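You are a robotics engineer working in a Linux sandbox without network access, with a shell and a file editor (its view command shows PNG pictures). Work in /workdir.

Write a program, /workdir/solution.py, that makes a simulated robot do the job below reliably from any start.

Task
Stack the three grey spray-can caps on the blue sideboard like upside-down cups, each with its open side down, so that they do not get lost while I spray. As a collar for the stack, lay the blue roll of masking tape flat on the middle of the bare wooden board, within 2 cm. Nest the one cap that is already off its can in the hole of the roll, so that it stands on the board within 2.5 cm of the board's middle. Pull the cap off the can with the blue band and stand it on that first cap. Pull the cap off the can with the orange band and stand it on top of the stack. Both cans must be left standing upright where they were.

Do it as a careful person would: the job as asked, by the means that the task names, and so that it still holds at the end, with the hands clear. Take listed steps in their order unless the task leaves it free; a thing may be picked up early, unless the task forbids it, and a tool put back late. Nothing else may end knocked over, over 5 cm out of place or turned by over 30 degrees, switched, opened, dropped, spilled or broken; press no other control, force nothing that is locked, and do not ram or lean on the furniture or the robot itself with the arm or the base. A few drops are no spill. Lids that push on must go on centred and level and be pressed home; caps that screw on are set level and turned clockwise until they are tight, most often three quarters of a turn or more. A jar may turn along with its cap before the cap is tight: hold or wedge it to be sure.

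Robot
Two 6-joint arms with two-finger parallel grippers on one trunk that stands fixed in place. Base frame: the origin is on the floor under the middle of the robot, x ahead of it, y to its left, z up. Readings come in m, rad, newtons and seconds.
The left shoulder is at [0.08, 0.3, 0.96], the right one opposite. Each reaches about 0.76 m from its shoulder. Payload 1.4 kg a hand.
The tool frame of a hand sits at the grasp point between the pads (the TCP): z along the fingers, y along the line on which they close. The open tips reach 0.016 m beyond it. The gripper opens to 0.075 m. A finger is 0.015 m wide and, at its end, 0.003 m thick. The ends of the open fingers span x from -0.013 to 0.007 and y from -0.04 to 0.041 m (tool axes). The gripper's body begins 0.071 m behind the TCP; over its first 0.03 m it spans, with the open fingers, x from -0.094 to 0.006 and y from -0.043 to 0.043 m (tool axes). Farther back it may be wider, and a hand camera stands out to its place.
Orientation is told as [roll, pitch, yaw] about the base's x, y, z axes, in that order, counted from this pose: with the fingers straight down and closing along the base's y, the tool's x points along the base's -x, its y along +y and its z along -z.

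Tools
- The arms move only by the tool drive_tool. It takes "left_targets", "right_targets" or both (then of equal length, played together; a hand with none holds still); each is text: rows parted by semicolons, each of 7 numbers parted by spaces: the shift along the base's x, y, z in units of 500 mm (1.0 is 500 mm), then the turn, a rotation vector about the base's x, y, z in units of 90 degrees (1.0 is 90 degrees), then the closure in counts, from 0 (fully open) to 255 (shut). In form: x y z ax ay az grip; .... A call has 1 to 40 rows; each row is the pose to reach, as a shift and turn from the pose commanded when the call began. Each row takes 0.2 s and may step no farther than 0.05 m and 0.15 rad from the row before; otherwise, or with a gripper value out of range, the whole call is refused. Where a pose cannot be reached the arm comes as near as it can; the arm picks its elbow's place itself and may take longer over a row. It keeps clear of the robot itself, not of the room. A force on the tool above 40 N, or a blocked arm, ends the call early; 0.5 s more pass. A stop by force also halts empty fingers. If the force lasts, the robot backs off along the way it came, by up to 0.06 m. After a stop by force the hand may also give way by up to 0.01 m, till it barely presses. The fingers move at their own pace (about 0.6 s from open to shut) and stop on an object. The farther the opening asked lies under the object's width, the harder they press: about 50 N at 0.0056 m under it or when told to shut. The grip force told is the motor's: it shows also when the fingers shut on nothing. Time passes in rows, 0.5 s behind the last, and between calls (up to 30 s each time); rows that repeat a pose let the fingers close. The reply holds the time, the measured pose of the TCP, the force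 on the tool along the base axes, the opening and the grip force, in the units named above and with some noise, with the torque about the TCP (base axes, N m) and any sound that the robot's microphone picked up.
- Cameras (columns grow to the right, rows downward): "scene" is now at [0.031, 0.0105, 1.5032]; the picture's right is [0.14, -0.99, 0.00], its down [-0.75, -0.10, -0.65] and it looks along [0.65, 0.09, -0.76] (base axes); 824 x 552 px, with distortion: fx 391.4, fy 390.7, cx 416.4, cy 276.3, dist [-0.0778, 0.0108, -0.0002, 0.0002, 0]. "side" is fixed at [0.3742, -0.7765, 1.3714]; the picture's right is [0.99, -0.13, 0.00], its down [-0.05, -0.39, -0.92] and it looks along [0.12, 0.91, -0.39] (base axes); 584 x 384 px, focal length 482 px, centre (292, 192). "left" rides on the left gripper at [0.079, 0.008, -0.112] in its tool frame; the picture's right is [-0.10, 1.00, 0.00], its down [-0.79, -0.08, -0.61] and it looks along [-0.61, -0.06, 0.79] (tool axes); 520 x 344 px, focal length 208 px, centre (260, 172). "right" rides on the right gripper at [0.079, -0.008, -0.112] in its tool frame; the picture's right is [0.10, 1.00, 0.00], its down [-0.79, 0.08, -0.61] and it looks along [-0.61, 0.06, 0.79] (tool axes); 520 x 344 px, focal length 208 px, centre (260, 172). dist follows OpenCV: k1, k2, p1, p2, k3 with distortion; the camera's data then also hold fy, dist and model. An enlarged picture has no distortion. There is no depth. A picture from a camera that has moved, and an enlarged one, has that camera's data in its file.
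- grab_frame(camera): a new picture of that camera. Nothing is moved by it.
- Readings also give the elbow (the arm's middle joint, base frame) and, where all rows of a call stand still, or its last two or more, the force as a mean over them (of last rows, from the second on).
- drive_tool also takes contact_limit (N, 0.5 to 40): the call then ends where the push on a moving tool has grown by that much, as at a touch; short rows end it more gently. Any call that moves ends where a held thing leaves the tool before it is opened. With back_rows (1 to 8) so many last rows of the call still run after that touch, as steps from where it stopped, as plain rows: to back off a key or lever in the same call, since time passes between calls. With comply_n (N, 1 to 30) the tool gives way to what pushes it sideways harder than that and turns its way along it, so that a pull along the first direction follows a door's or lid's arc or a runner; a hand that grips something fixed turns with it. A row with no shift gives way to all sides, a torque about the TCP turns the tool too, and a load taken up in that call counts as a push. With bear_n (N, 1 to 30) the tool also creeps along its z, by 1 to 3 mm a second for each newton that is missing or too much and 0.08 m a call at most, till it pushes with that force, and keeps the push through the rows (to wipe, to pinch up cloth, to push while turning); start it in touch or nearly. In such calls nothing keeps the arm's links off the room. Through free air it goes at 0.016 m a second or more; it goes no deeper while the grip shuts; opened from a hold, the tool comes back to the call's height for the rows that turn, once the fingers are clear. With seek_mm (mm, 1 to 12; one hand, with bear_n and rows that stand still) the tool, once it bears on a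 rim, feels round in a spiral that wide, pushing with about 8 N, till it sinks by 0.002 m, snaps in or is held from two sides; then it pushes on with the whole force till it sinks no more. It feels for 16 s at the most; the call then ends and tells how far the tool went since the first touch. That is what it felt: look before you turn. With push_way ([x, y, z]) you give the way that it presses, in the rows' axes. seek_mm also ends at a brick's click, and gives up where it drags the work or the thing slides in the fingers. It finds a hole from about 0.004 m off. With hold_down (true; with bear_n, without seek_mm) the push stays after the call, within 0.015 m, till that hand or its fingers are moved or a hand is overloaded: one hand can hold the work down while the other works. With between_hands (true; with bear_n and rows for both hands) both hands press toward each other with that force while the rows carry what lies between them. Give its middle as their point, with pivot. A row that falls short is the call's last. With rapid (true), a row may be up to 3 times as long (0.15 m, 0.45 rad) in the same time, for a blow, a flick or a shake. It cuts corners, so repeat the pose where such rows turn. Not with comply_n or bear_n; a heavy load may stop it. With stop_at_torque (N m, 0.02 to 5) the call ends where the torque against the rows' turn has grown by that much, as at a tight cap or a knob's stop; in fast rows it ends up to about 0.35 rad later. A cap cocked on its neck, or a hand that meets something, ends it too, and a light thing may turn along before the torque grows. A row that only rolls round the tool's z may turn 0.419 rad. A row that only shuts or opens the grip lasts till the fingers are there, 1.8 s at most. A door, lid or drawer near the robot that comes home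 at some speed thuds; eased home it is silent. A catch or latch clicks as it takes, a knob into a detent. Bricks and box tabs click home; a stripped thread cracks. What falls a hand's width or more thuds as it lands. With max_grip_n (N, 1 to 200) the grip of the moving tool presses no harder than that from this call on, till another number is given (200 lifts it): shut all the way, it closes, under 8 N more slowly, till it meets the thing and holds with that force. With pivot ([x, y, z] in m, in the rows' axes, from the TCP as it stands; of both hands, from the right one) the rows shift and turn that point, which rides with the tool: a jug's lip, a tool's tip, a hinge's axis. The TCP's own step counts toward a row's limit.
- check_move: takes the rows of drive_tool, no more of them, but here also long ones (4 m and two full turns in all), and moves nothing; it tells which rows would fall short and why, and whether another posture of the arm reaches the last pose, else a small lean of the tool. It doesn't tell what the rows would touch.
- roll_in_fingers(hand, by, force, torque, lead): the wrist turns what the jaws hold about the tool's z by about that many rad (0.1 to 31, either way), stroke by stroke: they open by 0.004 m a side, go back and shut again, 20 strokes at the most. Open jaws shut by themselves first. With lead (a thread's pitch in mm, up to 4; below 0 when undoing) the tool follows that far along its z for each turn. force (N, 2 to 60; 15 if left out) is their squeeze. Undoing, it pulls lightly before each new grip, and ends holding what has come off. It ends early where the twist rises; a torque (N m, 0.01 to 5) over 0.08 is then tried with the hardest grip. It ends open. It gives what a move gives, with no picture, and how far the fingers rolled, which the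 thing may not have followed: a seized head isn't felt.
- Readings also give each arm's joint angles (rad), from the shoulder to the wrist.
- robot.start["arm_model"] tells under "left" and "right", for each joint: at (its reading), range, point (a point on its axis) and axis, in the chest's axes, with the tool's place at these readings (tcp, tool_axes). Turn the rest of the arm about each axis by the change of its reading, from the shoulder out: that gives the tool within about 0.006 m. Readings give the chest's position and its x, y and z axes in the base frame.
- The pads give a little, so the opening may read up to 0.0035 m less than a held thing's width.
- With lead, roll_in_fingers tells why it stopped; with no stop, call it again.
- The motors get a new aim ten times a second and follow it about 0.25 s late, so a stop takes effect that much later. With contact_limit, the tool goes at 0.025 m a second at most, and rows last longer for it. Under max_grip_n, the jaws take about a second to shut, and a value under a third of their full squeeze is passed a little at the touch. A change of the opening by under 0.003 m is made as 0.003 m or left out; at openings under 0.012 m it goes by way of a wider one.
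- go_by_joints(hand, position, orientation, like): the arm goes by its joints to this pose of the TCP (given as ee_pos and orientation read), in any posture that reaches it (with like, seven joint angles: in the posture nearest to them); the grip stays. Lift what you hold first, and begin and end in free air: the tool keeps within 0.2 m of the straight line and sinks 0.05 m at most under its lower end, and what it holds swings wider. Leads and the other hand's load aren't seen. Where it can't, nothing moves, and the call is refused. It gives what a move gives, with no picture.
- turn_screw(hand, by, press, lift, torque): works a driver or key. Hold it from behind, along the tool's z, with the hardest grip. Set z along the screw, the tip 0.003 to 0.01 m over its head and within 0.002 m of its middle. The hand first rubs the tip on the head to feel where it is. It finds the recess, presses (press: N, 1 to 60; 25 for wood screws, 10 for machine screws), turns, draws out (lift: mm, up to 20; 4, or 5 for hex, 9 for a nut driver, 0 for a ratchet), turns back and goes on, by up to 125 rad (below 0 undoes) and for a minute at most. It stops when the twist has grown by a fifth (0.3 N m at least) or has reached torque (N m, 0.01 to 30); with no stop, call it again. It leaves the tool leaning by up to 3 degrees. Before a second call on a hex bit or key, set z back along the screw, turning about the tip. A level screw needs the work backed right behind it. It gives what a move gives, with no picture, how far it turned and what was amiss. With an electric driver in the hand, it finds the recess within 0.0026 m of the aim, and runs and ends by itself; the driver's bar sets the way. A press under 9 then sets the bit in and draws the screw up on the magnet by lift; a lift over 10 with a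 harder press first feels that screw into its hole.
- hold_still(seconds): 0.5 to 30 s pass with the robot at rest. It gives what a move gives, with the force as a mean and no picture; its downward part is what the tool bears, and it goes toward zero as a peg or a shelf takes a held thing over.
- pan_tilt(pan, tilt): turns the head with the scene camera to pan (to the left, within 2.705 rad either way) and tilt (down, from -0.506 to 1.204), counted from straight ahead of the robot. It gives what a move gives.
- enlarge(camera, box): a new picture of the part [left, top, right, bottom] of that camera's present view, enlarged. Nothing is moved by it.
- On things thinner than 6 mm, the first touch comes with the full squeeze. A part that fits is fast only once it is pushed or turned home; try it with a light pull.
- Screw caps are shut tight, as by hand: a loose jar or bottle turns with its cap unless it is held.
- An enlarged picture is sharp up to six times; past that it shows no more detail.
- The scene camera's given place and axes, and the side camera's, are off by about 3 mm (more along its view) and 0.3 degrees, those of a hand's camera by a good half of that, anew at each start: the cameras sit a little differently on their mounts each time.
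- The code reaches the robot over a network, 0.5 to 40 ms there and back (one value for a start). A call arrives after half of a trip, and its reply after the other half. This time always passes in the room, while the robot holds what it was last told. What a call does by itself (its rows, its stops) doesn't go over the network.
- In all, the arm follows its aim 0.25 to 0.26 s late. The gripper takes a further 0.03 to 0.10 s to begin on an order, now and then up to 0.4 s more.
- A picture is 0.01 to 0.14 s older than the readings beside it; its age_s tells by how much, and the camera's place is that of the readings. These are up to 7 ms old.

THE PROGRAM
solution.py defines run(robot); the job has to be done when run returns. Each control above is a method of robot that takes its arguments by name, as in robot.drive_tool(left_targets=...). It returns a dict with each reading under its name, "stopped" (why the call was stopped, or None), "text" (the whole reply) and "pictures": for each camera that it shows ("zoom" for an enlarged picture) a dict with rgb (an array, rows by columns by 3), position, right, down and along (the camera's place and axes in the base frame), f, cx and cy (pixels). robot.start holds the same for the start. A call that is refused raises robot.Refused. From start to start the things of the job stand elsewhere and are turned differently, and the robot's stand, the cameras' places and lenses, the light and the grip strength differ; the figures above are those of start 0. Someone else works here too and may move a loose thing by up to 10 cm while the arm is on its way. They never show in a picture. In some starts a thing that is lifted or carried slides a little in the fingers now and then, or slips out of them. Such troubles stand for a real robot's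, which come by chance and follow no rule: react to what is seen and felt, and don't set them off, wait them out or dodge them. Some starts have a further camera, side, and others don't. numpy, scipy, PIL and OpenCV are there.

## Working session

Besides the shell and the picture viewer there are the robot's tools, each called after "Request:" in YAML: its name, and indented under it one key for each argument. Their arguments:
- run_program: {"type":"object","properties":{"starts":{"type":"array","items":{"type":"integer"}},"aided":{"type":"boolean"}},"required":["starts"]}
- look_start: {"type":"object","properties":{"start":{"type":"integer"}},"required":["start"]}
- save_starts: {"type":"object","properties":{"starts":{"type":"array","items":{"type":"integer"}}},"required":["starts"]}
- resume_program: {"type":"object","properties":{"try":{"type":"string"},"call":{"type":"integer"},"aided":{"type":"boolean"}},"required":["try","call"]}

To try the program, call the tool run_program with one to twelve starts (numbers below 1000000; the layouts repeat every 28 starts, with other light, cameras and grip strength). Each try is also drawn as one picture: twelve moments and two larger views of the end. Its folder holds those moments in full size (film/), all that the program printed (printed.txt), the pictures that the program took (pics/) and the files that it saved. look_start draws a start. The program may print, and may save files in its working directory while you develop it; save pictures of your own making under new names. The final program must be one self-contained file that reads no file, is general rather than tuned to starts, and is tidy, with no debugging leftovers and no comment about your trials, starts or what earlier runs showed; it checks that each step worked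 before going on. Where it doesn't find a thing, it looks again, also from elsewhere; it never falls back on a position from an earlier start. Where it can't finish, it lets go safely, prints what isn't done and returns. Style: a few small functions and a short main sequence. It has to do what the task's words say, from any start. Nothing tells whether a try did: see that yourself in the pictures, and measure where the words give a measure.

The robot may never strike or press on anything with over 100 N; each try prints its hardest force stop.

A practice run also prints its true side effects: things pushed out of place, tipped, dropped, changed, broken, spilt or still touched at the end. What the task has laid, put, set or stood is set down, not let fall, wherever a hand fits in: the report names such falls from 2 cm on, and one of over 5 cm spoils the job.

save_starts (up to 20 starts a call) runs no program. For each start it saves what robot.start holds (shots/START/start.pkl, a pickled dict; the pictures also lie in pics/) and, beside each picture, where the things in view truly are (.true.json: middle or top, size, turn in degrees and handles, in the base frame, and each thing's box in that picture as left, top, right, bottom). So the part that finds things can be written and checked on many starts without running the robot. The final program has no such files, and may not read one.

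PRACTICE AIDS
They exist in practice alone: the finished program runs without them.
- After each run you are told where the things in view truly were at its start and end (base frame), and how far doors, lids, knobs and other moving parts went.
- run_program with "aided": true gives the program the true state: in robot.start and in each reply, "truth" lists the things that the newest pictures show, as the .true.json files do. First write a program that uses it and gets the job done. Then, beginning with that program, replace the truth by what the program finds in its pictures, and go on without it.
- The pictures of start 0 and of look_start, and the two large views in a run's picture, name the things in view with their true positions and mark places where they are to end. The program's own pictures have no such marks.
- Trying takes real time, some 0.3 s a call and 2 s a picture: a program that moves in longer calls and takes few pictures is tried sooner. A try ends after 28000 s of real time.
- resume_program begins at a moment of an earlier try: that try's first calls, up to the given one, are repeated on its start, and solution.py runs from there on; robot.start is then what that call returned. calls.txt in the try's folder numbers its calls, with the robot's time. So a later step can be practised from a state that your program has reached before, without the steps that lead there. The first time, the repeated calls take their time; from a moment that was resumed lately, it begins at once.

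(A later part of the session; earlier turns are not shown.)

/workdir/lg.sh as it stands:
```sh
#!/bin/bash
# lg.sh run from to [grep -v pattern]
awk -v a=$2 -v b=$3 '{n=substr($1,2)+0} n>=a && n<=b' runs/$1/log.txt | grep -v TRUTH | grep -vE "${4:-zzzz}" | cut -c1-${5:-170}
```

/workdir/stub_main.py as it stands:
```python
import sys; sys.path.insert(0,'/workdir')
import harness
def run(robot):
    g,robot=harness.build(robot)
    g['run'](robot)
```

```bash
cd /workdir && grep -H "down .*9\.6\]" runs/02[45]*/log.txt | cut -c1-150; r=$(grep -l "down .* 9\.6\] lead" runs/02[45]*/log.txt | head -1 | cut -d/ -f2); n=$(grep "down .* 9\.6\] lead" runs/$r/log.txt | head -1| cut -d' ' -f1 | tr -d '#'); ./lg.sh $r $((n-20)) $((n+2)) zzz 150
```

```text
runs/025_start17/log.txt:#448 516s   down l calls 7 miss [0.3 0.3 9.6] lead [2. 1. 2.] F [-5.7, 3.0, -2.3]
#428 505s     T ('lid', [0.664, 0.004, 0.951], 2)
#429 506s     T ('lid', [0.665, 0.003, 0.957], 2)
#429 506s   settle l [0.651 0.01  0.966] yt [-21.  62.] calls 5 miss [ 0.4 -0.9 -0.4] lead [0. 1. 4.] slack 20
#430 506s   fit held hand [0.6561 0.0072 0.9313] d [-0.   0.1 -0.7] tilt 0.1 q 0.92
#431 506s     T ('lid', [0.665, 0.003, 0.956], 2)
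#431 506s   fit pile hand [0.6551 0.0084 0.8695] d [-0.6  0.4  0.3] tilt 1.1 q 1.00
#432 507s     T ('lid', [0.661, 0.004, 0.95], 2)
#433 508s     T ('lid', [0.662, 0.003, 0.957], 1)
#434 508s     T ('lid', [0.662, 0.004, 0.959], 0)
#434 508s   settle l [0.651 0.01  0.967] yt [-21.  62.] calls 3 miss [-0.6 -0.3 -0.2] lead [ 1.  1. 14.] slack 27
#435 508s   fit held hand [0.6557 0.0078 0.9327] d [0.5 0.1 0.5] tilt 0.6 q 0.94
#436 508s   fit pile hand [0.6573 0.0091 0.8687] d [ 1.7  1.1 -0.5] tilt 0.9 q 0.98
#438 510s     T ('lid', [0.662, 0.004, 0.959], 1)
#439 511s     T ('lid', [0.662, 0.005, 0.958], 1)
#439 511s   settle l [0.651 0.01  0.966] yt [-21.  61.] calls 3 miss [-0.2  0.2 -0.2] lead [ 2.  2. 12.] slack 28
#440 511s   fit held hand [0.655  0.0079 0.9323] d [-0.4 -0.3  0.1] tilt 0.3 q 0.94
#441 511s   fit pile hand [0.6555 0.0089 0.8694] d [-0.1  0.9  0.2] tilt 0.9 q 0.99
#442 512s     T ('lid', [0.662, 0.006, 0.957], 1)
#443 513s     T ('lid', [0.663, 0.005, 0.958], 0)
#445 514s     T ('lid', [0.663, 0.006, 0.959], 1)
#446 515s     T ('lid', [0.664, 0.006, 0.96], 0)
#447 516s     T ('lid', [0.664, 0.005, 0.96], 0)
#448 516s     T ('lid', [0.664, 0.006, 0.957], 0)
#448 516s   down l calls 7 miss [0.3 0.3 9.6] lead [2. 1. 2.] F [-5.7, 3.0, -2.3]
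#448 516s > let_go left
#449 518s     T ('lid', [0.662, 0.006, 0.895], 0) ('lid', [0.663, 0.002, 0.947], 0)
#449 518s   grip l (0.075,) -> 0.0749 0.0
#450 520s     T ('lid', [0.663, 0.003, 0.947], 0)
#450 520s > park left
#450 520s   route l [0.3  0.42 1.08] [27. 60.] n 25 cost 0.0 0.0 0.0 cpu 1.3
```

```bash
cd /workdir && ./lg.sh 025_start14 274 277 ' T ' | cut -c1-130; cat > solution.py <<'EOF'
def show(r):
    print([r[k] for k in('left_ee_pos','left_ft_force','right_ee_pos','right_orientation','right_ft_force')],r['stopped'],[l for l in r['text'].split('\n') if 'heard' in l])
def run(robot):
    r=robot.drive_tool(right_targets='0 0 0.045 0 0 0 255;0 0 0.09 0 0 0 255;0 0 0.09 0 0 0 255',left_targets='0 0 -0.03 0 0 0 255;0 0 -0.06 0 0 0 255;0 0 -0.06 0 0 0 255');show(r)
EOF
```

```text
#274 303s     d l [0.4525 0.1197 0.9155] yt [-81.2  82.4] lead [  5.  12. -53.] [6.8 0.2 5.5] F [-1.9, 0.4, 21.1] 0.0649
#274 303s     d r [0.4545 0.1118 0.9905] yt [79.4 58.4] lead [-9. 15. 87.] [10.9 -3.8  3.6] F [1.1, 0.8, -13.5] 0.0649
#275 303s     d l [0.4526 0.1192 0.9152] yt [-81.3  82.4] lead [  4.  13. -56.] [7.2 0.6 5.9] F [-0.7, 1.6, 19.7] 0.0649
#275 303s     d r [0.454  0.1122 0.9907] yt [79.4 58.3] lead [-9. 16. 91.] [11.6 -4.1  3.8] F [-4.3, -1.6, -16.0] 0.0649
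#276 304s     d l [0.4527 0.1195 0.9152] yt [-81.3  82.4] lead [  4.  14. -59.] [7.6 1.  6.3] F [-2.8, -0.9, 18.3] 0.0649
#276 304s     d r [0.4536 0.1127 0.991 ] yt [79.5 58.3] lead [-9. 17. 96.] [12.2 -4.4  4. ] F [-5.1, -3.1, -16.8] 0.0649
#277 305s     d l [0.4527 0.1191 0.9149] yt [-81.3  82.4] lead [  4.  15. -62.] [8.  1.3 6.7] F [-1.9, 0.0, 18.8] 0.0649
#277 305s     d r [0.4546 0.1117 0.9909] yt [79.2 58.3] lead [-11.  18. 101.] [12.8 -4.8  4.4] F [-12.1, -8.4, -18.6] 0.0649
```

Request:
resume_program:
  try: "025_start14"
  call: 276

```text
start 14: the program ran to its end; ended at 305 s after 1 calls; force stops 0; side effects: spray paint was pushed out of place; spray paint is still touched; spray paint/cap is still touched; picture: runs/028_start14/film.png
truly, at the start (base frame, m): masking tape middle [0.45, 0.189, 0.812], turned -93.0 degrees; bare sample board middle [0.646, 0.048, 0.809], turned -88.0 degrees; lid middle [0.46, 0.046, 0.826], turned 90.0 degrees; spray can middle [0.511, 0.325, 0.889], turned -45.0 degrees; lid middle [0.511, 0.325, 0.973], turned -45.0 degrees; spray can middle [0.498, -0.071, 0.889], turned 170.0 degrees; lid middle [0.498, -0.071, 0.973], turned 170.0 degrees; hand vacuum power button middle [0.556, -0.392, 0.952], slid to -0.0 (shut 0.0, open 0.002); hand vacuum middle [0.57, -0.471, 0.876], turned 100.0 degrees; dial middle [0.47, 0.526, 0.848], turned to 0.0 degrees (shut 0.0, open 355.0); kitchen timer middle [0.47, 0.526, 0.817], turned 90.0 degrees; top sideboard drawer middle [0.524, -0.1, 0.63], slid to 0.0 (shut 0.0, open 0.308); kitchen scale middle [0.66, 0.476, 0.809], turned 90.0 degrees
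truly, at the end (base frame, m): masking tape middle [0.648, 0.045, 0.83], turned -122.0 degrees; bare sample board middle [0.646, 0.048, 0.809], turned -88.0 degrees; lid middle [0.65, 0.044, 0.844], turned 99.0 degrees; spray can middle [0.451, 0.121, 0.891], turned -102.0 degrees; lid middle [0.45, 0.146, 1.106], turned -95.0 degrees; spray can middle [0.498, -0.071, 0.889], turned 170.0 degrees; lid middle [0.498, -0.071, 0.973], turned 170.0 degrees; top sideboard drawer middle [0.524, -0.1, 0.63], slid to 0.0 (shut 0.0, open 0.308); dial middle [0.47, 0.526, 0.848], turned to 0.0 degrees (shut 0.0, open 355.0); kitchen timer middle [0.47, 0.526, 0.817], turned 90.0 degrees; kitchen scale middle [0.66, 0.476, 0.809], turned 90.0 degrees
truly, parts that move: hand vacuum power button slides from 0 (shut) to 2 (open) mm: -0 at the start, -0 to -0 on the way, -0 at the end; dial turns from 0 (shut) to 355 (open) degrees: 0 at the start, 0 to 0 on the way, 0 at the end; top sideboard drawer slides from 0 (shut) to 308 (open) mm: 0 at the start, 0 to 0 on the way, 0 at the end
[[0.4478, 0.1166, 0.9146], [-5.6, 2.8, 29.9], [0.441, 0.1382, 1.1369], [-0.099, -1.281, 1.567], [3.7, 2.2, 2.0]] None ['heard: pop']
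```

```bash
cd /workdir && cp stub_main.py solution.py && wc -l parts/*.py && cat parts/a_geo.py parts/b_vision.py
```

```text
   93 parts/a_geo.py
  211 parts/b_vision.py
  198 parts/c_survey.py
  251 parts/d_arm.py
  120 parts/e_plan.py
  308 parts/f_job.py
 1181 total
from itertools import product

import cv2
import numpy as np
from scipy.spatial.transform import Rotation

UP = np.array([0.0, 0.0, 1.0])
TABLE = 0.80
CAP_R, CAP_H = 0.033, 0.0512
CAN_RIM, CAN_H = 0.1474, 0.179
TAPE_R, HOLE_R, TAPE_H = 0.056, 0.038, 0.025
BOARD_HALF, BOARD_H = np.array([0.095, 0.065]), 0.018
OPEN = 0.075


class Trouble(Exception):
    """A step did not go as planned."""


# ---------------------------------------------------------------- geometry

def norm(v):
    return np.linalg.norm(v, axis=-1)


def unit(v):
    return v / np.maximum(norm(v), 1e-9)[..., None]


def dot(a, b):
    return (a * b).sum(-1, keepdims=True)


def flat(v):
    return v * np.array([1.0, 1.0, 0.0])


def turn(vector):
    return Rotation.from_rotvec(vector.reshape(-1, 3)).as_matrix().reshape(vector.shape + (3,))


def rotvec(matrix):
    return Rotation.from_matrix(matrix).as_rotvec()


def swing(a, b):
    """The least turn that takes the direction a to b."""
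    axis = np.cross(a, b)
    return turn(unit(axis) * np.arctan2(norm(axis), a @ b))


def tool_axes(yaw, tilt):
    """Tool axes (columns): fingers close level, point along yaw, raised from straight down by tilt."""
    yaw, tilt = np.broadcast_arrays(yaw, tilt)
    c, s, ct, st = np.cos(yaw), np.sin(yaw), np.cos(tilt), np.sin(tilt)
    return np.stack([np.stack([-c * ct, -s * ct, -st], -1), np.stack([-s, c, 0 * c], -1),
                     np.stack([c * st, s * st, -ct], -1)], -1)


class Pose:
    """A place and three axes; the arrays may hold many poses."""

    def __init__(self, p=(0, 0, 0), R=np.eye(3)):
        self.p, self.R = np.asarray(p, float), R

    def __mul__(self, other):
        return Pose(self.p + (self.R @ other.p[..., None])[..., 0], self.R @ other.R)

    def __add__(self, shift):
        return Pose(self.p + shift, self.R)

    def __getitem__(self, i):
        return Pose(self.p[i], self.R[i])

    def inverse(self):
        return Pose(-self.R.T @ self.p, self.R.T)

    def apply(self, points):
        return self.p[..., None, :] + points @ np.swapaxes(self.R, -1, -2)

    def toward(self, other, shares):
        shares = np.asarray(shares)[:, None]
        return Pose(self.p + shares * (other.p - self.p), turn(shares * rotvec(other.R @ self.R.T)) @ self.R)


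def ring(radius, height, n=72):
    a = np.arange(n) * 2 * np.pi / n
    return np.c_[radius * np.cos(a), radius * np.sin(a), np.full(n, height)]


def lathe(profile):
    return np.vstack([ring(radius, height) for radius, height in profile])


# ---------------------------------------------------------------- seeing

class Shape:
    """A convex body over its foot, with circles round its side (belts) and on its top (crowns), or a set of wires.

    Only what lies between the heights shown counts; collar is where the roll lies round or under a cap."""

    def __init__(self, hull, belts=(), crowns=(), wires=(), shown=(-1, 1), collar=None):
        self.hull, self.belts, self.crowns, self.wires = hull, belts, crowns, wires
        self.shown, self.collar = shown, collar
        self.radius, self.height = norm(hull[:, :2]).max(), hull[:, 2].max()
        self.middle = self.height / 2 * UP

    def hides(self, points, eye):
        """Which points lie in or behind the body, taken as a round post; all are counted from its foot."""
        rays = points - eye
        enter = np.maximum((self.height - eye[2]) / np.minimum(rays[:, 2:], -1e-6), 0)
        nearest = np.clip(-dot(flat(rays), eye) / dot(flat(rays), rays), enter, 1)
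        return (enter[:, 0] < 1) & (norm(flat(eye + nearest * rays)) < self.radius + 0.002)


CAP_PROFILE = [(0.0327, 0)] + [(0.0276 + 0.0046 * np.cos(a), CAP_H - 0.0046 * (1 - np.sin(a)))
                               for a in np.radians([0, 30, 60, 90])]
CAP = Shape(lathe(CAP_PROFILE))
CAN = Shape(lathe([(0.0325, 0)] + [(r, z + CAN_RIM) for r, z in CAP_PROFILE]), belts=[(0.0327, CAN_RIM)])
BARE_CAN = Shape(lathe([(0.0325, 0), (0.0325, CAN_RIM), (0.008, CAN_H)]))
CAN_BODY = Shape(CAN.hull, shown=(-1, CAN_RIM - 0.004))
CAN_TOP = Shape(CAN.hull, CAN.belts, shown=(CAN_RIM - 0.01, 1))
CANS = (CAN, BARE_CAN)
TAPE = Shape(lathe([(TAPE_R, 0), (TAPE_R, TAPE_H)]), crowns=[(0.041, TAPE_H)])
BOARD = Shape(np.array([[*(BOARD_HALF * (x, y)), z] for x in (-1, 1) for y in (-1, 1) for z in (0, BOARD_H)]))
FINGER_EDGES = [[(-0.0371, 0, -0.03), (-0.0135, 0, 0.006)], [(0.0075, 0.0019, 0.013), (0.0075, 0.0053, -0.006)],
                [(0.0075, 0.0077, -0.016), (0.0075, 0.0178, -0.04)]]
FINGER_WIRES = [np.add(edge, [0, OPEN / 2, 0]) * [1, way, 1] for edge in FINGER_EDGES for way in (-1, 1)]
FINGERS = Shape(np.vstack(FINGER_WIRES), wires=FINGER_WIRES)


class View:
    """A picture with its camera; moved is a known correction of the camera's place."""

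    def __init__(self, reply, moved=Pose()):
        picture, = reply["pictures"].values()
        axes = np.array([picture["right"], picture["down"], picture["along"]], float).T
        self.camera = moved * Pose(picture["position"], axes)
        self.f = np.array([picture["f"], picture.get("fy", picture["f"])])
        self.centre = np.array([picture["cx"], picture["cy"]])
        self.dist = picture.get("dist", np.zeros(5))
        self.rgb = np.asarray(picture["rgb"])
        self.size = np.array(self.rgb.shape[1::-1])
        lab = cv2.cvtColor(self.rgb.astype(np.float32) / 255, cv2.COLOR_RGB2Lab)
        self.lab = cv2.GaussianBlur(lab * np.float32([1, 2, 2]), (0, 0), 1.0)
        self.screens = []

    def project(self, points):
        d = (points - self.camera.p) @ self.camera.R
        q = np.clip(d[..., :2] / np.maximum(d[..., 2:], 0.01), -4, 4)
        r2 = np.minimum(dot(q, q), 2.5)
        return q * (1 + self.dist[0] * r2 + self.dist[1] * r2 ** 2) * self.f + self.centre

    def read(self, image, pixels):
        """Values of an image of this view's size at any array of pixels."""
        at = (pixels - 0.5).astype(np.float32).reshape(-1, pixels.shape[-2], 2)
        values = np.concatenate([cv2.remap(image, at[i:i + 30000], None, cv2.INTER_LINEAR,
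                                           borderMode=cv2.BORDER_REPLICATE) for i in range(0, len(at), 30000)])
        return values.reshape(pixels.shape[:-1] + image.shape[2:])

    def silhouette(self, points, grow=2):
        mask = np.zeros(self.rgb.shape[:2], np.uint8)
        cv2.fillConvexPoly(mask, cv2.convexHull(self.project(points).astype(np.int32)), 1)
        return cv2.dilate(mask, np.ones((2 * grow + 1,) * 2, np.uint8))

    def screen(self, corners, covers=lambda points: True):
        """Notes a convex body that hides what it overlaps in the picture."""
        mask = self.silhouette(corners)
        self.screens.append(lambda points: (self.read(mask, self.project(points)) > 0) & covers(points))

    def screen_by(self, shape, pose):
        """Notes an upright round thing, which hides what lies in it or behind it."""
        self.screens.append(lambda points: shape.hides(points - pose.p, self.camera.p - pose.p))

    def shows(self, points):
        pixels = self.project(points)
        seen = ((pixels > 4) & (pixels < self.size - 4)).all(-1)
        for hides in self.screens:
            seen &= ~hides(points)
        return seen

    def grain(self):
        """The direction of edges as cosine and sine of twice the angle; short where there is no edge."""
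        gx, gy = (cv2.Sobel(self.lab, -1, *order) / 8 for order in ((1, 0), (0, 1)))
        xx, yy, xy = (cv2.GaussianBlur((a * b).sum(2), (0, 0), 0.8) for a, b in ((gx, gx), (gy, gy), (gx, gy)))
        return np.dstack([xx - yy, 2 * xy]) / (xx + yy + 1.0)[..., None]


def resample(view, pose, loop, step):
    """Evenly spaced points on a closed line of a body, with the line's normals in the picture."""
    loop = np.vstack([loop, loop[:1]])
    pixels = view.project(pose.apply(loop))
    length = np.r_[0, np.cumsum(norm(np.diff(pixels, axis=0)) + 1e-9)]
    at = np.arange(step / 2, length[-1], step)
    i = np.searchsorted(length, at) - 1
    depth = np.maximum((pose.apply(loop) - view.camera.p) @ view.camera.R[:, 2], 0.01)
    a, b = (length[i + 1] - at) / depth[i], (at - length[i]) / depth[i + 1]
    points = (a[:, None] * loop[i] + b[:, None] * loop[i + 1]) / (a + b)[:, None]
    return points, unit(pixels[i + 1] - pixels[i])[:, ::-1] * [1, -1]


def outline(view, shape, pose, step=3):
    """The points of a body at which the view should show an edge, and the edge's normals."""
    eye = pose.inverse().apply(view.camera.p[None])[0]
    order = cv2.convexHull(view.project(pose.apply(shape.hull)).astype(np.float32), returnPoints=False)[:, 0]
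    parts = [resample(view, pose, loop, step) for loop in shape.wires or [shape.hull[order]]]
    parts += [resample(view, pose, ring(r, z), step) for r, z in shape.crowns if eye[2] > z + 0.01]
    for r, z in shape.belts:
        points, normals = resample(view, pose, ring(r, z), step)
        near = points[:, :2] @ eye[:2] > 1.5 * r * r
        parts.append((points[near], normals[near]))
    points, normals = (np.vstack(part) for part in zip(*parts))
    seen = view.shows(pose.apply(points)) & (points[:, 2] > shape.shown[0]) & (points[:, 2] < shape.shown[1])
    if shape.collar is None:
        return points[seen], normals[seen]
    seen &= ~TAPE.hides(points - shape.collar, eye - shape.collar)
    more, more_normals = outline(view, TAPE, pose * Pose(shape.collar), step)
    clear = ~shape.hides(more + shape.collar, eye)
    return np.vstack([points[seen], more[clear] + shape.collar]), np.vstack([normals[seen], more_normals[clear]])


def doubled(normals):
    return np.c_[normals[:, 0] ** 2 - normals[:, 1] ** 2, 2 * normals[:, 0] * normals[:, 1]]


def find_edges(view, pixels, normals, reach):
    """How far along each normal the best edge lies, and how strong it is."""
    s = np.arange(-reach - 1, reach + 1.01, 0.5)
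    colours = view.read(view.lab, pixels[:, None] + s[:, None] * normals[:, None])
    slope, s = norm(colours[:, 4:] - colours[:, :-4]), s[2:-2]
    peak = np.zeros_like(slope)
    peak[:, 1:-1] = (slope[:, 1:-1] >= slope[:, :-2]) & (slope[:, 1:-1] >= slope[:, 2:])
    worth = peak * slope / (slope + 4) * np.exp(-(s / reach) ** 2)
    k, i = np.clip(worth.argmax(1), 1, len(s) - 2), np.arange(len(pixels))
    a, b, c = slope[i, k - 1], slope[i, k], slope[i, k + 1]
    return s[k] + 0.25 * np.clip((a - c) / np.minimum(a - 2 * b + c, -1e-6), -2, 2), b * peak[i, k]


def nudge(shape, pose, change):
    """The pose after a shift and a turn about the body's middle."""
    R = turn(change[3:]) @ pose.R
    return Pose(pose.p + change[:3] + (pose.R - R) @ shape.middle, R)


def refine(view, shape, guess, doubt, shift):
    """Draws the shifted outline onto the nearest edges; doubt is how unsure each of the six freedoms is."""
    change = np.r_[shift, 0, 0, 0] / doubt
    for reach in (6, 5, 4, 3, 3, 2, 2):
        points, normals = outline(view, shape, nudge(shape, guess, change * doubt))
        if len(points) < 20:
            break

        def along_normals(x):
            return dot(view.project(nudge(shape, guess, x * doubt).apply(points)), normals)[:, 0]

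        pixels = view.project(nudge(shape, guess, change * doubt).apply(points))
        gaps, strength = find_edges(view, pixels, normals, reach)
        J = np.array([(along_normals(change + 0.01 * e) - along_normals(change)) / 0.01 for e in np.eye(6)]).T
        step = np.zeros(6)
        for _ in range(4):
            weight = strength ** 2 / (strength ** 2 + 6) / (1 + ((gaps - J @ step) / (reach / 4)) ** 2)
            step = np.linalg.solve(J.T @ (J * weight[:, None]) + np.eye(6), J.T @ (weight * gaps) - change)
        change += step
    return nudge(shape, guess, change * doubt)


def agreement(view, shape, pose, grain):
    """The share of the outline that lies on edges of the right direction."""
    points, normals = outline(view, shape, pose)
    if len(points) < 30:
        return 0.0
    pixels = view.project(pose.apply(points))
    gaps, strength = find_edges(view, pixels, normals, 3)
    parallel = dot(view.read(grain, pixels), doubled(normals))[:, 0]
    return np.mean((abs(gaps) < 1.2) & (strength > 1.5) & (parallel > 0.25))


def fit(view, shape, guess, doubt, shifts=np.zeros((1, 3))):
    """The pose of a body near a guess and how well it agrees with the picture; shifts are tried first."""
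    grain = view.grain()
    points, normals = outline(view, shape, guess, step=6)
    if len(points) < 15:
        return guess, 0.0
    points = guess.apply(points).astype(np.float32)
    score = np.concatenate([(view.read(grain, view.project(points + some[:, None])) * doubled(normals)).sum((1, 2))
                            for some in np.array_split(shifts, len(shifts) // 3000 + 1)])
    score = score / len(points) - 2 * norm(shifts)
    found = []
    for _ in range(4):
        shift = shifts[score.argmax()]
        score[norm(shifts - shift) < 0.006] = -np.inf
        pose = refine(view, shape, guess, np.array(doubt), shift)
        found.append((pose, agreement(view, shape, pose, grain)))
        if found[-1][1] > 0.85 or np.isinf(score).all():
            break
    return max(found, key=lambda result: result[1])


def lattice(axes, spans, steps):
    """Shifts within a span each way along the given axes."""
    grid = np.meshgrid(*[np.arange(-round(span / step), round(span / step) + 1) * step
                         for span, step in zip(spans, steps)])
    return np.stack(grid, -1).reshape(-1, len(spans)) @ np.array(axes, float)
```

```bash
cd /workdir && cat parts/c_survey.py parts/d_arm.py
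```

```text
# ---------------------------------------------------------------- finding the things

# Colours as log(red / green) and log(blue / green) beyond those of the sideboard's top, and their spread.
COLOURS = {"top": (0, 0, 0.07), "grey": (0.18, -0.05, 0.06), "wood": (0.34, -0.36, 0.1),
           "blue": (-0.17, 0.45, 0.2), "orange": (0.75, -0.9, 0.3)}
ALONG_TOP = [[1, 0, 0], [0, 1, 0]]
SLIDING = [0.01, 0.01, 0.001, 1e-6, 1e-6, 1e-6]
FREE = [0.02, 0.02, 0.02, 0.06, 0.06, 0.06]
UNTURNED = [0.02, 0.02, 0.02, 1e-6, 1e-6, 1e-6]


def colour_maps(view):
    log = np.log(cv2.GaussianBlur(view.rgb.astype(np.float32), (0, 0), 0.7) + 4)
    tone = np.dstack([log[..., 0] - log[..., 1], log[..., 2] - log[..., 1], log[..., 1]])
    middle = lattice(ALONG_TOP, [0.12, 0.3], [0.01, 0.01]) + [0.55, 0, TABLE]
    tone -= np.median(view.read(tone, view.project(middle)), 0)
    maps = {name: np.exp(-0.5 * (norm(tone[..., :2] - np.float32([a, b])) / spread) ** 2)
            for name, (a, b, spread) in COLOURS.items()}
    maps["grey"] *= tone[..., 2] > -0.55
    maps["vivid"] = np.float32(abs(tone[..., 0] - COLOURS["grey"][0]) > 0.45)
    return maps


def front(radius, heights):
    """Points on the side of a round thing that faces the robot."""
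    return np.vstack([ring(radius, z, 12)[4:9] for z in heights])


def rectangle(half, height):
    share = np.linspace(-1, 1, 5)
    return np.array([[*(half * corner), height] for s in share for corner in ((s, 1), (s, -1), (1, s), (-1, s))])


def probes_for(name):
    """Where a thing shows a colour, and where it does not: (points, colour, shown)."""
    if name == "board":
        return [(rectangle(BOARD_HALF - 0.008, BOARD_H), "wood", True),
                (rectangle(BOARD_HALF + 0.025, BOARD_H), "wood", False)]
    if name == "tape":
        return [(ring(0.049, TAPE_H, 16), "blue", True), (ring(0.025, TAPE_H, 8), "blue", False),
                (ring(0.08, TAPE_H, 12), "blue", False)]
    if name == "cap":
        return [(np.vstack([ring(0.024, CAP_H, 8), front(CAP_R, [0.012, 0.03])]), "grey", True),
                (ring(0.065, CAP_H / 2, 12), "grey", False)]
    return [(front(CAP_R, [CAN_RIM - 0.006]), name, True), (front(CAP_R, [CAN_RIM + 0.012]), name, False),
            (front(0.028, [0.01, 0.05, 0.09]), "top", False), (front(0.05, [0]), "top", True)]


class World:
    """What the head camera has shown of the things on the sideboard."""

    def __init__(self, robot):
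        self.robot = robot
        self.board = self.tape = self.front = None
        self.cans, self.capped, self.stack, self.loose, self.clutter = {}, {}, [], [], []
        self.errands, self.gaze = {}, 0

    def glance(self):
        """A new picture of the whole top."""
        pan, tilt = [(0, 0.9), (0.25, 0.8), (-0.25, 1.0)][self.gaze % 3]
        self.robot.pan_tilt(pan=pan, tilt=tilt)
        self.view = View(self.robot.grab_frame(camera="scene"))
        self.maps = colour_maps(self.view)
        self.unexplained = (self.maps["top"] < 0.1).astype(np.uint8)

    def close_up(self, shape, pose):
        pixels = self.view.project(pose.apply(shape.hull))
        width = min(max(1.5 * np.ptp(pixels[:, 0]), 2.2 * np.ptp(pixels[:, 1]), 190), self.view.size[0])
        half = np.array([width / 2, width / 3])
        middle = np.clip((pixels.min(0) + pixels.max(0)) / 2, half, self.view.size - half)
        return View(self.robot.enlarge(camera="scene", box=[int(v) for v in np.r_[middle - half, middle + half]]))

    def ground(self, places):
        """The given places, set on the sideboard or on the board."""
        places = flat(places) + TABLE * UP
        if self.board is not None:
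            on_board = (abs((places - self.board.p) @ self.board.R)[..., :2] < BOARD_HALF).all(-1)
            places = places + on_board[..., None] * BOARD_H * UP
        return places

    def candidates(self, name, count=4):
        """The poses at which the picture's colours suit a thing best."""
        step, yaws = (0.01, np.arange(0, np.pi, 0.13)) if name == "board" else (0.005, [0])
        places = lattice(ALONG_TOP, [0.26, 0.55], [step, step]) + [0.55, 0, TABLE]
        places = places if name == "board" else self.ground(places)
        score = np.ones((len(places), len(yaws)))
        for i, yaw in enumerate(yaws):
            for points, colour, shown in probes_for(name):
                pixels = self.view.project(places[:, None] + points @ turn(yaw * UP).T)
                share = self.view.read(self.maps[colour], pixels).mean(1)
                score[:, i] *= share if shown else 1 - share
        for _ in range(count):
            i, j = np.unravel_index(score.argmax(), score.shape)
            if score[i, j] < 0.12:
                return
            score[norm(places - places[i]) < 0.04] = 0
            yield Pose(places[i], turn(yaws[j] * UP))

    def bodies(self):
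        known = [(TAPE, self.tape)] if self.tape else []
        known += [(CAN if self.capped[name] else BARE_CAN, can) for name, can in self.cans.items()]
        return known + [(CAP, cap) for cap in self.stack + self.loose]

    def screen(self, view, shape, pose):
        """Leaves out of a view what other things hide of a thing."""
        for other, place in self.bodies():
            if shape is BOARD or norm(flat(place.p - pose.p)) > 0.025 or {shape, other} == {TAPE, CAP}:
                view.screen_by(other, place)

    def measure(self, shape, guess, doubt=SLIDING, view=None):
        """Fits a thing of known height in an enlarged picture."""
        view = view or self.close_up(shape, guess)
        view.screens = []
        self.screen(view, shape, guess)
        pose, match = fit(view, shape, guess, doubt, lattice(ALONG_TOP, [0.026, 0.02], [0.001, 0.001]))
        ray = pose.p + shape.middle - view.camera.p
        return pose + ray * (guess.p[2] - pose.p[2]) / ray[2], match

    def erase(self, shape, pose):
        """Takes the colours of a thing that is accounted for out of the search."""
        rest = 1 - self.view.silhouette(pose.apply(shape.hull))
        for colour in ("grey", "blue", "orange"):
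            self.maps[colour] *= rest
        self.unexplained &= rest

    def find(self, name, shape, doubt=SLIDING):
        for guess in self.candidates(name):
            pose, match = self.measure(shape, guess, doubt)
            if match > 0.55:
                return pose
        raise Trouble(f"the {name} was not found")

    def find_can(self, name):
        self.cans.pop(name, None)
        for guess in self.candidates(name):
            view = self.close_up(CAN, guess)
            can, match = self.measure(CAN_BODY, guess, view=view)
            if match > 0.5:
                cap, match = self.measure(CAP, can + CAN_RIM * UP, view=view)
                self.capped[name] = match > 0.6
                self.cans[name] = cap + -CAN_RIM * UP if self.capped[name] else can
                return self.erase(CAN if self.capped[name] else BARE_CAN, can)
        raise Trouble(f"the can with the {name} band was not found")

    def find_stack(self):
        """The caps that stand in the roll, from the lowest up."""
        self.stack = []
        view = self.close_up(CAN, self.tape)
        for level in (2, 1, 0):
            top, match = self.measure(CAP, self.tape + level * CAP_H * UP, view=view)
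            grey = self.view.read(self.maps["grey"], self.view.project(top.apply(ring(0.015, CAP_H, 12)))).mean()
            if match > 0.68 and grey > 0.15 and norm(flat(top.p - self.tape.p)) < 0.012 + 0.008 * level:
                self.stack = [top + below * CAP_H * UP for below in range(-level, 1)]
                break
        for cap in self.stack:
            self.erase(CAP, cap)

    def find_loose(self):
        self.loose = []
        for _ in range(3 - len(self.stack) - sum(self.capped.values())):
            self.loose.append(self.find("cap", CAP))
            self.erase(CAP, self.loose[-1])

    def find_clutter(self):
        """Posts for whatever else is there: coloured things as high as the picture allows, plain patches flat."""
        self.front = min(thing.p[0] for thing in [self.tape, *self.loose, *self.cans.values()])
        places = lattice(ALONG_TOP, [0.24, 0.54], [0.03, 0.03]) + [0.54, 0, TABLE]
        places = places[(places[:, 0] > self.front - 0.03) & (places[:, 0] < self.board.p[0])]
        column = np.arange(0.005, 0.17, 0.015)[:, None] * UP
        solid = cv2.morphologyEx(self.unexplained, cv2.MORPH_OPEN, np.ones((5, 5), np.uint8))
        pixels = self.view.project(places[:, None] + column)
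        filled = np.cumprod(self.view.read(solid, pixels), 1)
        vivid = (filled * self.view.read(self.maps["vivid"], pixels)).max(1) > 0.5
        heights = np.where(vivid, 0.015 * filled.sum(1), 0.02 * filled[:, 0])
        self.clutter = [(*place[:2], 0.02, TABLE + height) for place, height in zip(places, heights) if height > 0]

    def survey(self):
        self.glance()
        self.board = None
        self.board = self.find("board", BOARD, [0.01, 0.01, 0.001, 1e-6, 1e-6, 0.15])
        self.tape = self.find("tape", TAPE)
        self.find_stack()
        self.erase(TAPE, self.tape)
        for name in ("orange", "blue"):
            self.find_can(name)
        self.find_loose()
        self.erase(BOARD, self.board)
        if not self.clutter:
            self.find_clutter()

    def posts(self, without=()):
        """All things as upright cylinders (x, y, radius, top), but for those that stand at the given poses."""
        posts = [(*pose.p[:2], shape.radius, pose.p[2] + shape.height) for shape, pose in self.bodies()
                 if not any(norm(pose.p - other.p) < 1e-6 for other in without)]
        tiles = self.board.apply(lattice(ALONG_TOP, [0.06, 0.03], [0.06, 0.03]))
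        return np.array(posts + [(*tile[:2], 0.042, TABLE + BOARD_H) for tile in tiles] + self.clutter)


# ---------------------------------------------------------------- the arms

UPPER_ARM, FOREARM = 0.264, 0.2522
LINK_RADII = [0.045, 0.045, 0.05, 0.038, 0.034, 0.035, 0.036, 0.038, 0.04, 0.042]
FINGER = [(-0.006, 0.012, -0.059, 0.016), (-0.032, 0.012, -0.059, 0.016), (-0.058, 0.012, -0.059, 0.016),
          (-0.082, 0.012, -0.06, 0.016), (-0.003, 0.008, -0.032, 0.012), (-0.028, 0.008, -0.034, 0.012),
          (-0.001, 0.003, -0.01, 0.009), (-0.017, 0.003, -0.01, 0.009), (-0.002, 0, 0.008, 0.009)]
JOINT_DOUBT = np.array([0.015, 0.035, 0.035, 0.04, 0.04, 0.04])


def shoulder_axis(side):
    return np.array([0.06, 0.3 * side, 0.96])


def hand_balls(side, opening):
    """Balls (x, y, z, radius) in tool axes that cover, first, the camera, then the wrist and, last, the fingers."""
    balls = [(0.086, 0.009 * side, -0.122, 0.016), (-0.1, 0, -0.165, 0.04)]
    balls += [(x, 0.1 * x * side, -0.127, 0.008) for x in (0.008, 0.032, 0.056)]
    balls += [(-0.044, 0, z, 0.032) for z in (-0.115, -0.145, -0.175, -0.205)]
    balls += [(x, y, -0.085, 0.02) for x in (-0.012, -0.044, -0.076) for y in (-0.03, 0, 0.03)]
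    return np.array(balls + [(x, way * (opening / 2 + y), z, r) for way in (-1, 1) for x, y, z, r in FINGER])


def arm_joints(side, tool):
    """For tool poses: a point on each joint's axis, these axes, and how much reach and joint range is left (m)."""
    x, y, z = (tool.R[..., i] for i in range(3))
    cross = tool.p - 0.0445 * x - 0.1655 * z
    out = unit(flat(cross - shoulder_axis(side)))
    across = np.cross(UP, out)
    link = unit(z - dot(z, across) * across)
    swivel = np.cross(across, link)
    shoulder, wrist = shoulder_axis(side) + 0.02 * out, cross - 0.0746 * link
    span = norm(wrist - shoulder)[..., None]

    def lean(v):
        return np.arctan2(dot(v, out), v[..., 2:])

    def corner(a, b, opposite):
        return np.arccos(np.clip((a ** 2 + b ** 2 - opposite ** 2) / (2 * a * b), -1, 1))

    rise = lean(wrist - shoulder) - corner(span, UPPER_ARM, FOREARM)
    bend = np.pi + 0.24 - corner(UPPER_ARM, FOREARM, span)
    pitch = lean(link) % (2 * np.pi) - rise - bend
    roll = np.arctan2(dot(swivel, y), dot(swivel, x))
    spare = [1.536 + rise, 3.054 - bend, 1.536 - abs(pitch), 1.53 - abs(np.arcsin(dot(z, across))), 2.06 - abs(roll)]
    slack = np.minimum(UPPER_ARM + FOREARM - span, 0.1 * np.minimum.reduce(spare))[..., 0]
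    elbow = shoulder + UPPER_ARM * (np.sin(rise) * out + np.cos(rise) * UP)
    points = [shoulder - 0.02 * out, shoulder, elbow, wrist, cross, cross]
    return np.stack(points, -2), np.stack([UP + 0 * z, across, across, across, swivel, z], -2), slack


def gap_to_posts(centres, radii, posts):
    centres, posts = centres.astype(np.float32)[..., None], posts.astype(np.float32).T
    aside = np.hypot(centres[..., 0, :] - posts[0], centres[..., 1, :] - posts[1]) - posts[2]
    above = centres[..., 2, :] - posts[3]
    gap = np.hypot(np.maximum(aside, 0), np.maximum(above, 0)) + np.minimum(np.maximum(aside, above), 0)
    return (gap.min(-1) - radii).min(-1)


def gap_to_balls(centres, radii, others, other_radii):
    squares = dot(centres, centres) + dot(others, others).T - 2 * centres @ others.T
    return ((np.sqrt(np.maximum(squares, 0)) - other_radii).min(-1) - radii).min(-1)


class Arm:
    """One arm. Its true pose is its reading, corrected by its joints' offsets and by its camera's last sight."""

    def __init__(self, robot, world, name):
        self.robot, self.world, self.name, self.side = robot, world, name, 1 if name == "left" else -1
        self.other = None
        self.note(robot.start)
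        self.forget()
        self.command, self.width, self.mount = self.reading, OPEN, np.zeros(3)
        self.held = self.held_at = self.way = None

    def forget(self):
        self.offsets, self.certainty, self.correction = np.zeros(6), np.diag(JOINT_DOUBT ** -2), Pose()

    def note(self, reply):
        R = Rotation.from_euler("xyz", reply[self.name + "_orientation"]).as_matrix() @ np.diag([-1.0, 1, -1])
        self.reading, self.opening = Pose(reply[self.name + "_ee_pos"], R), reply[self.name + "_opening"]

    def bent(self, tool, offsets):
        points, axes, _ = arm_joints(self.side, tool)
        turns = offsets[:, None] * axes
        return Pose(tool.p + np.cross(turns, tool.p[..., None, :] - points).sum(-2), turn(turns.sum(-2)) @ tool.R)

    @property
    def pose(self):
        return self.bent(self.reading, self.offsets) * self.correction

    def read_as(self, tool):
        """The reading at which the tool truly has this pose."""
        return self.bent(tool * self.correction.inverse(), -self.offsets)

    def balls(self, tool):
        """Balls that cover the arm at the given tool poses, and the reach that is left there."""
        points, _, slack = arm_joints(self.side, self.read_as(tool))
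        shoulder, elbow, wrist = (points[..., i:i + 1, :] for i in (1, 2, 3))
        hand = hand_balls(self.side, self.width if self.held is None else self.opening)
        centres = [shoulder + np.c_[[0.53, 0.76, 1]] * (elbow - shoulder),
                   wrist + np.c_[0:0.95:7j] * (elbow - wrist), tool.apply(hand[:, :3])]
        off_trunk = (centres[2][..., 0, ::2] - [0.17, 0.98]).max(-1)
        return np.concatenate(centres, -2), np.r_[LINK_RADII, hand[:, 3]], np.minimum(slack, off_trunk)

    def rows_to(self, commands, step):
        rows = [self.command]
        for command in commands:
            way = max(norm(command.p - rows[-1].p), norm(rotvec(command.R @ rows[-1].R.T)) / 4)
            count = max(int(np.ceil(way / step)), 1)
            rows += list(rows[-1].toward(command, np.arange(1, count + 1) / count))
        return rows[1:]

    def row_text(self, row):
        numbers = np.r_[(row.p - self.command.p) / 0.5, rotvec(row.R @ self.command.R.T) / (np.pi / 2)]
        return " ".join(f"{v:.5f}" for v in numbers) + f" {round(255 * (1 - self.width / OPEN))}"

    def follow(self, poses, step=0.03):
        """Moves the tool through the given true poses, keeping the lead that bears a can."""
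        lead = self.reading.inverse() * self.command if self.held in CANS else Pose()
        drive({self: self.rows_to([self.read_as(pose) * lead for pose in poses], step)})
        if norm(self.miss(poses[-1])[0]) > 0.04:
            raise Trouble(f"the {self.name} arm did not get there")

    def shift(self, by, twist=np.zeros(3), step=0.012):
        drive({self: self.rows_to([Pose(self.command.p + by, turn(twist) @ self.command.R)], step)})

    def miss(self, pose):
        """The shift and the turn that are still wanting to a pose."""
        return pose.p - self.pose.p, rotvec(pose.R @ self.pose.R.T)

    def settle(self, pose, tolerance=0.001):
        """Goes to a pose and leads the command on until the soft joints have followed."""
        gain = 1
        for _ in range(12):
            before, (miss, twist) = self.pose, self.miss(pose)
            if norm(miss) < tolerance and norm(twist) < 8 * tolerance:
                return
            if norm(self.command.p - self.reading.p) > (0.075 if self.held in CANS else 0.035):
                raise Trouble(f"the {self.name} arm is held up")
            self.shift(miss + (gain - 1) * np.clip(miss, -0.003, 0.003), twist)
            gain = 2 if norm(self.pose.p - before.p) < 0.3 * norm(miss) else 1

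    def touch_down(self, pose):
        """Sinks toward a pose, and past it if need be, until what the hand holds stands by itself."""
        stalled, start, rest = 0, self.pose.p[2], None
        for _ in range(45):
            before, (miss, twist) = self.pose.p[2], self.miss(pose)
            self.shift(0.5 * flat(miss) - 0.003 * UP, 0.5 * twist)
            stalled = stalled + 1 if before - self.pose.p[2] < 0.001 else 0
            if not (stalled and rest):
                rest = self.command if self.command.p[2] < self.reading.p[2] else None
            near = -miss[2] < (0.005 if start - before > 0.003 else 0.001)
            if rest and stalled >= (2 if near else 6):
                return drive({self: self.rows_to([rest], 0.012)})
        raise Trouble(f"the {self.name} hand found nothing to stand its load on")

    def grip(self, width, force=200):
        self.width = width
        drive({self: [self.command]}, max_grip_n=force)

    def calibrate(self):
        """Finds how the camera sits on its mount from where it shows the open fingers."""
        view = View(self.robot.grab_frame(camera=self.name), self.reading.inverse())
        seen, match = fit(view, FINGERS, Pose(), [0.003] * 3 + [1e-6] * 3,
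                          lattice(np.eye(3), [0.005] * 3, [0.001] * 3))
        if match > 0.7:
            self.mount = -seen.p

    def view(self):
        view = View(self.robot.grab_frame(camera=self.name), self.pose * Pose(self.mount) * self.reading.inverse())
        tool, half = self.pose, self.opening / 2
        view.screen(tool.apply(np.array([(x, y, z) for x in (-0.094, 0.01) for y in (-0.05, 0.05) for z in (-0.06, -0.1)])))
        for way in (-1, 1):
            finger = [(0.01, 0, 0.017), (-0.01, 0, 0.017), (0.01, 0.005, 0.017), (0.011, 0, -0.07),
                      (-0.06, 0, -0.06), (0.011, 0.028, -0.07), (0.011, 0.028, -0.05), (-0.06, 0.028, -0.06)]
            view.screen(tool.apply((np.array(finger) + [0, half, 0]) * [1, way, 1]),
                        lambda points, way=way: way * (points - tool.p) @ tool.R[:, 1] > half + 0.002)
        return view

    def spot(self, view, shape, guess, span, doubt=FREE):
        ray = unit(guess.p + shape.middle - view.camera.p)
        across = unit(np.cross(ray, view.camera.R[:, 1]))
        grain = 0.009 * norm(guess.p + shape.middle - view.camera.p)
        shifts = lattice([across, np.cross(ray, across), ray], [span, span, 0.8 * span], [grain, grain, 4 * grain])
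        return fit(view, shape, guess, doubt, shifts)

    def look_at(self, shape, pose, span):
        """Where a standing thing seems to be from this hand; a can shows too little of itself to tell its lean."""
        view = self.view()
        self.world.screen(view, shape, pose)
        if self.held:
            view.screen((self.pose * self.held_at).apply(self.held.hull))
        seen, match = self.spot(view, shape, pose, span, UNTURNED if shape.height > CAN_RIM else FREE)
        if match < 0.55 or norm(seen.p - pose.p) > 1.5 * span:
            raise Trouble(f"the {self.name} hand does not see the thing where it was")
        return seen

    def learn(self, shape, pose):
        """Improves the joints' offsets by a look at a thing that stands at a known place."""
        seen = self.look_at(shape, pose, 0.045)
        points, axes, _ = arm_joints(self.side, self.reading)
        noise = np.array([0.004, 0.004, 0.004, 0.017, 0.017])
        effect = np.c_[np.cross(axes, seen.p - points), np.cross(axes, UP)[:, :2]] / noise
        self.certainty += effect @ effect.T
        self.offsets += np.linalg.solve(self.certainty, effect @ (np.r_[pose.p - seen.p, -seen.R[:2, 2]] / noise))

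    def sight(self, shape, pose, span=0.012):
        """Corrects the arm's pose by a thing that stands at a known place; returns how far the tool was off."""
        seen, before = self.look_at(shape, pose, span), self.pose
        true = Pose(pose.p, swing(seen.R[:, 2], pose.R[:, 2])) * Pose(-seen.p) * before
        self.correction = self.correction * before.inverse() * true
        return norm(true.p - before.p)

    def check_hold(self, span=0.012):
        """Measures how the held thing lies in the fingers."""
        shape = self.held
        if shape is CAP:
            across, squeeze = self.held_at.R[1], min(self.opening + 0.0004 - 2 * CAP_R, 0) / (2 * CAP_R)
            shape = Shape(CAP.hull + squeeze * dot(CAP.hull, across) * across)
        seen, match = self.spot(self.view(), shape, self.pose * self.held_at, span)
        if match < 0.55:
            raise Trouble(f"the {self.name} hand does not see what it holds")
        seen = self.pose.inverse() * seen
        if shape.height > 2 * CAP_H:
            seen = seen + (self.held_at.p @ self.held_at.R[:, 2] - seen.p @ seen.R[:, 2]) * seen.R[:, 2]
        self.held_at = seen


def drive(moves, **options):
    """Plays rows of commanded poses for one arm or both."""
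    arm = next(iter(moves))
    count = max(map(len, moves.values()))
    for first in range(0, count, 40):
        rows = {one: (rows + rows[-1:] * count)[first:min(first + 40, count)] for one, rows in moves.items()}
        reply = arm.robot.drive_tool(**{one.name + "_targets": "; ".join(map(one.row_text, rows[one])) for one in rows},
                                     **options)
        leads = {one: one.command.p - one.reading.p for one in rows}
        for one in (arm, arm.other):
            one.note(reply)
        short = "out of reach" in reply["text"]
        for one in rows:
            if "commanded pose is now the measured" in reply["text"]:
                one.command = one.reading
            else:
                one.command = one.reading + leads[one] if short or reply["stopped"] else rows[one][-1]
        if reply["stopped"]:
            raise Trouble(reply["stopped"])
        if short:
            return
```

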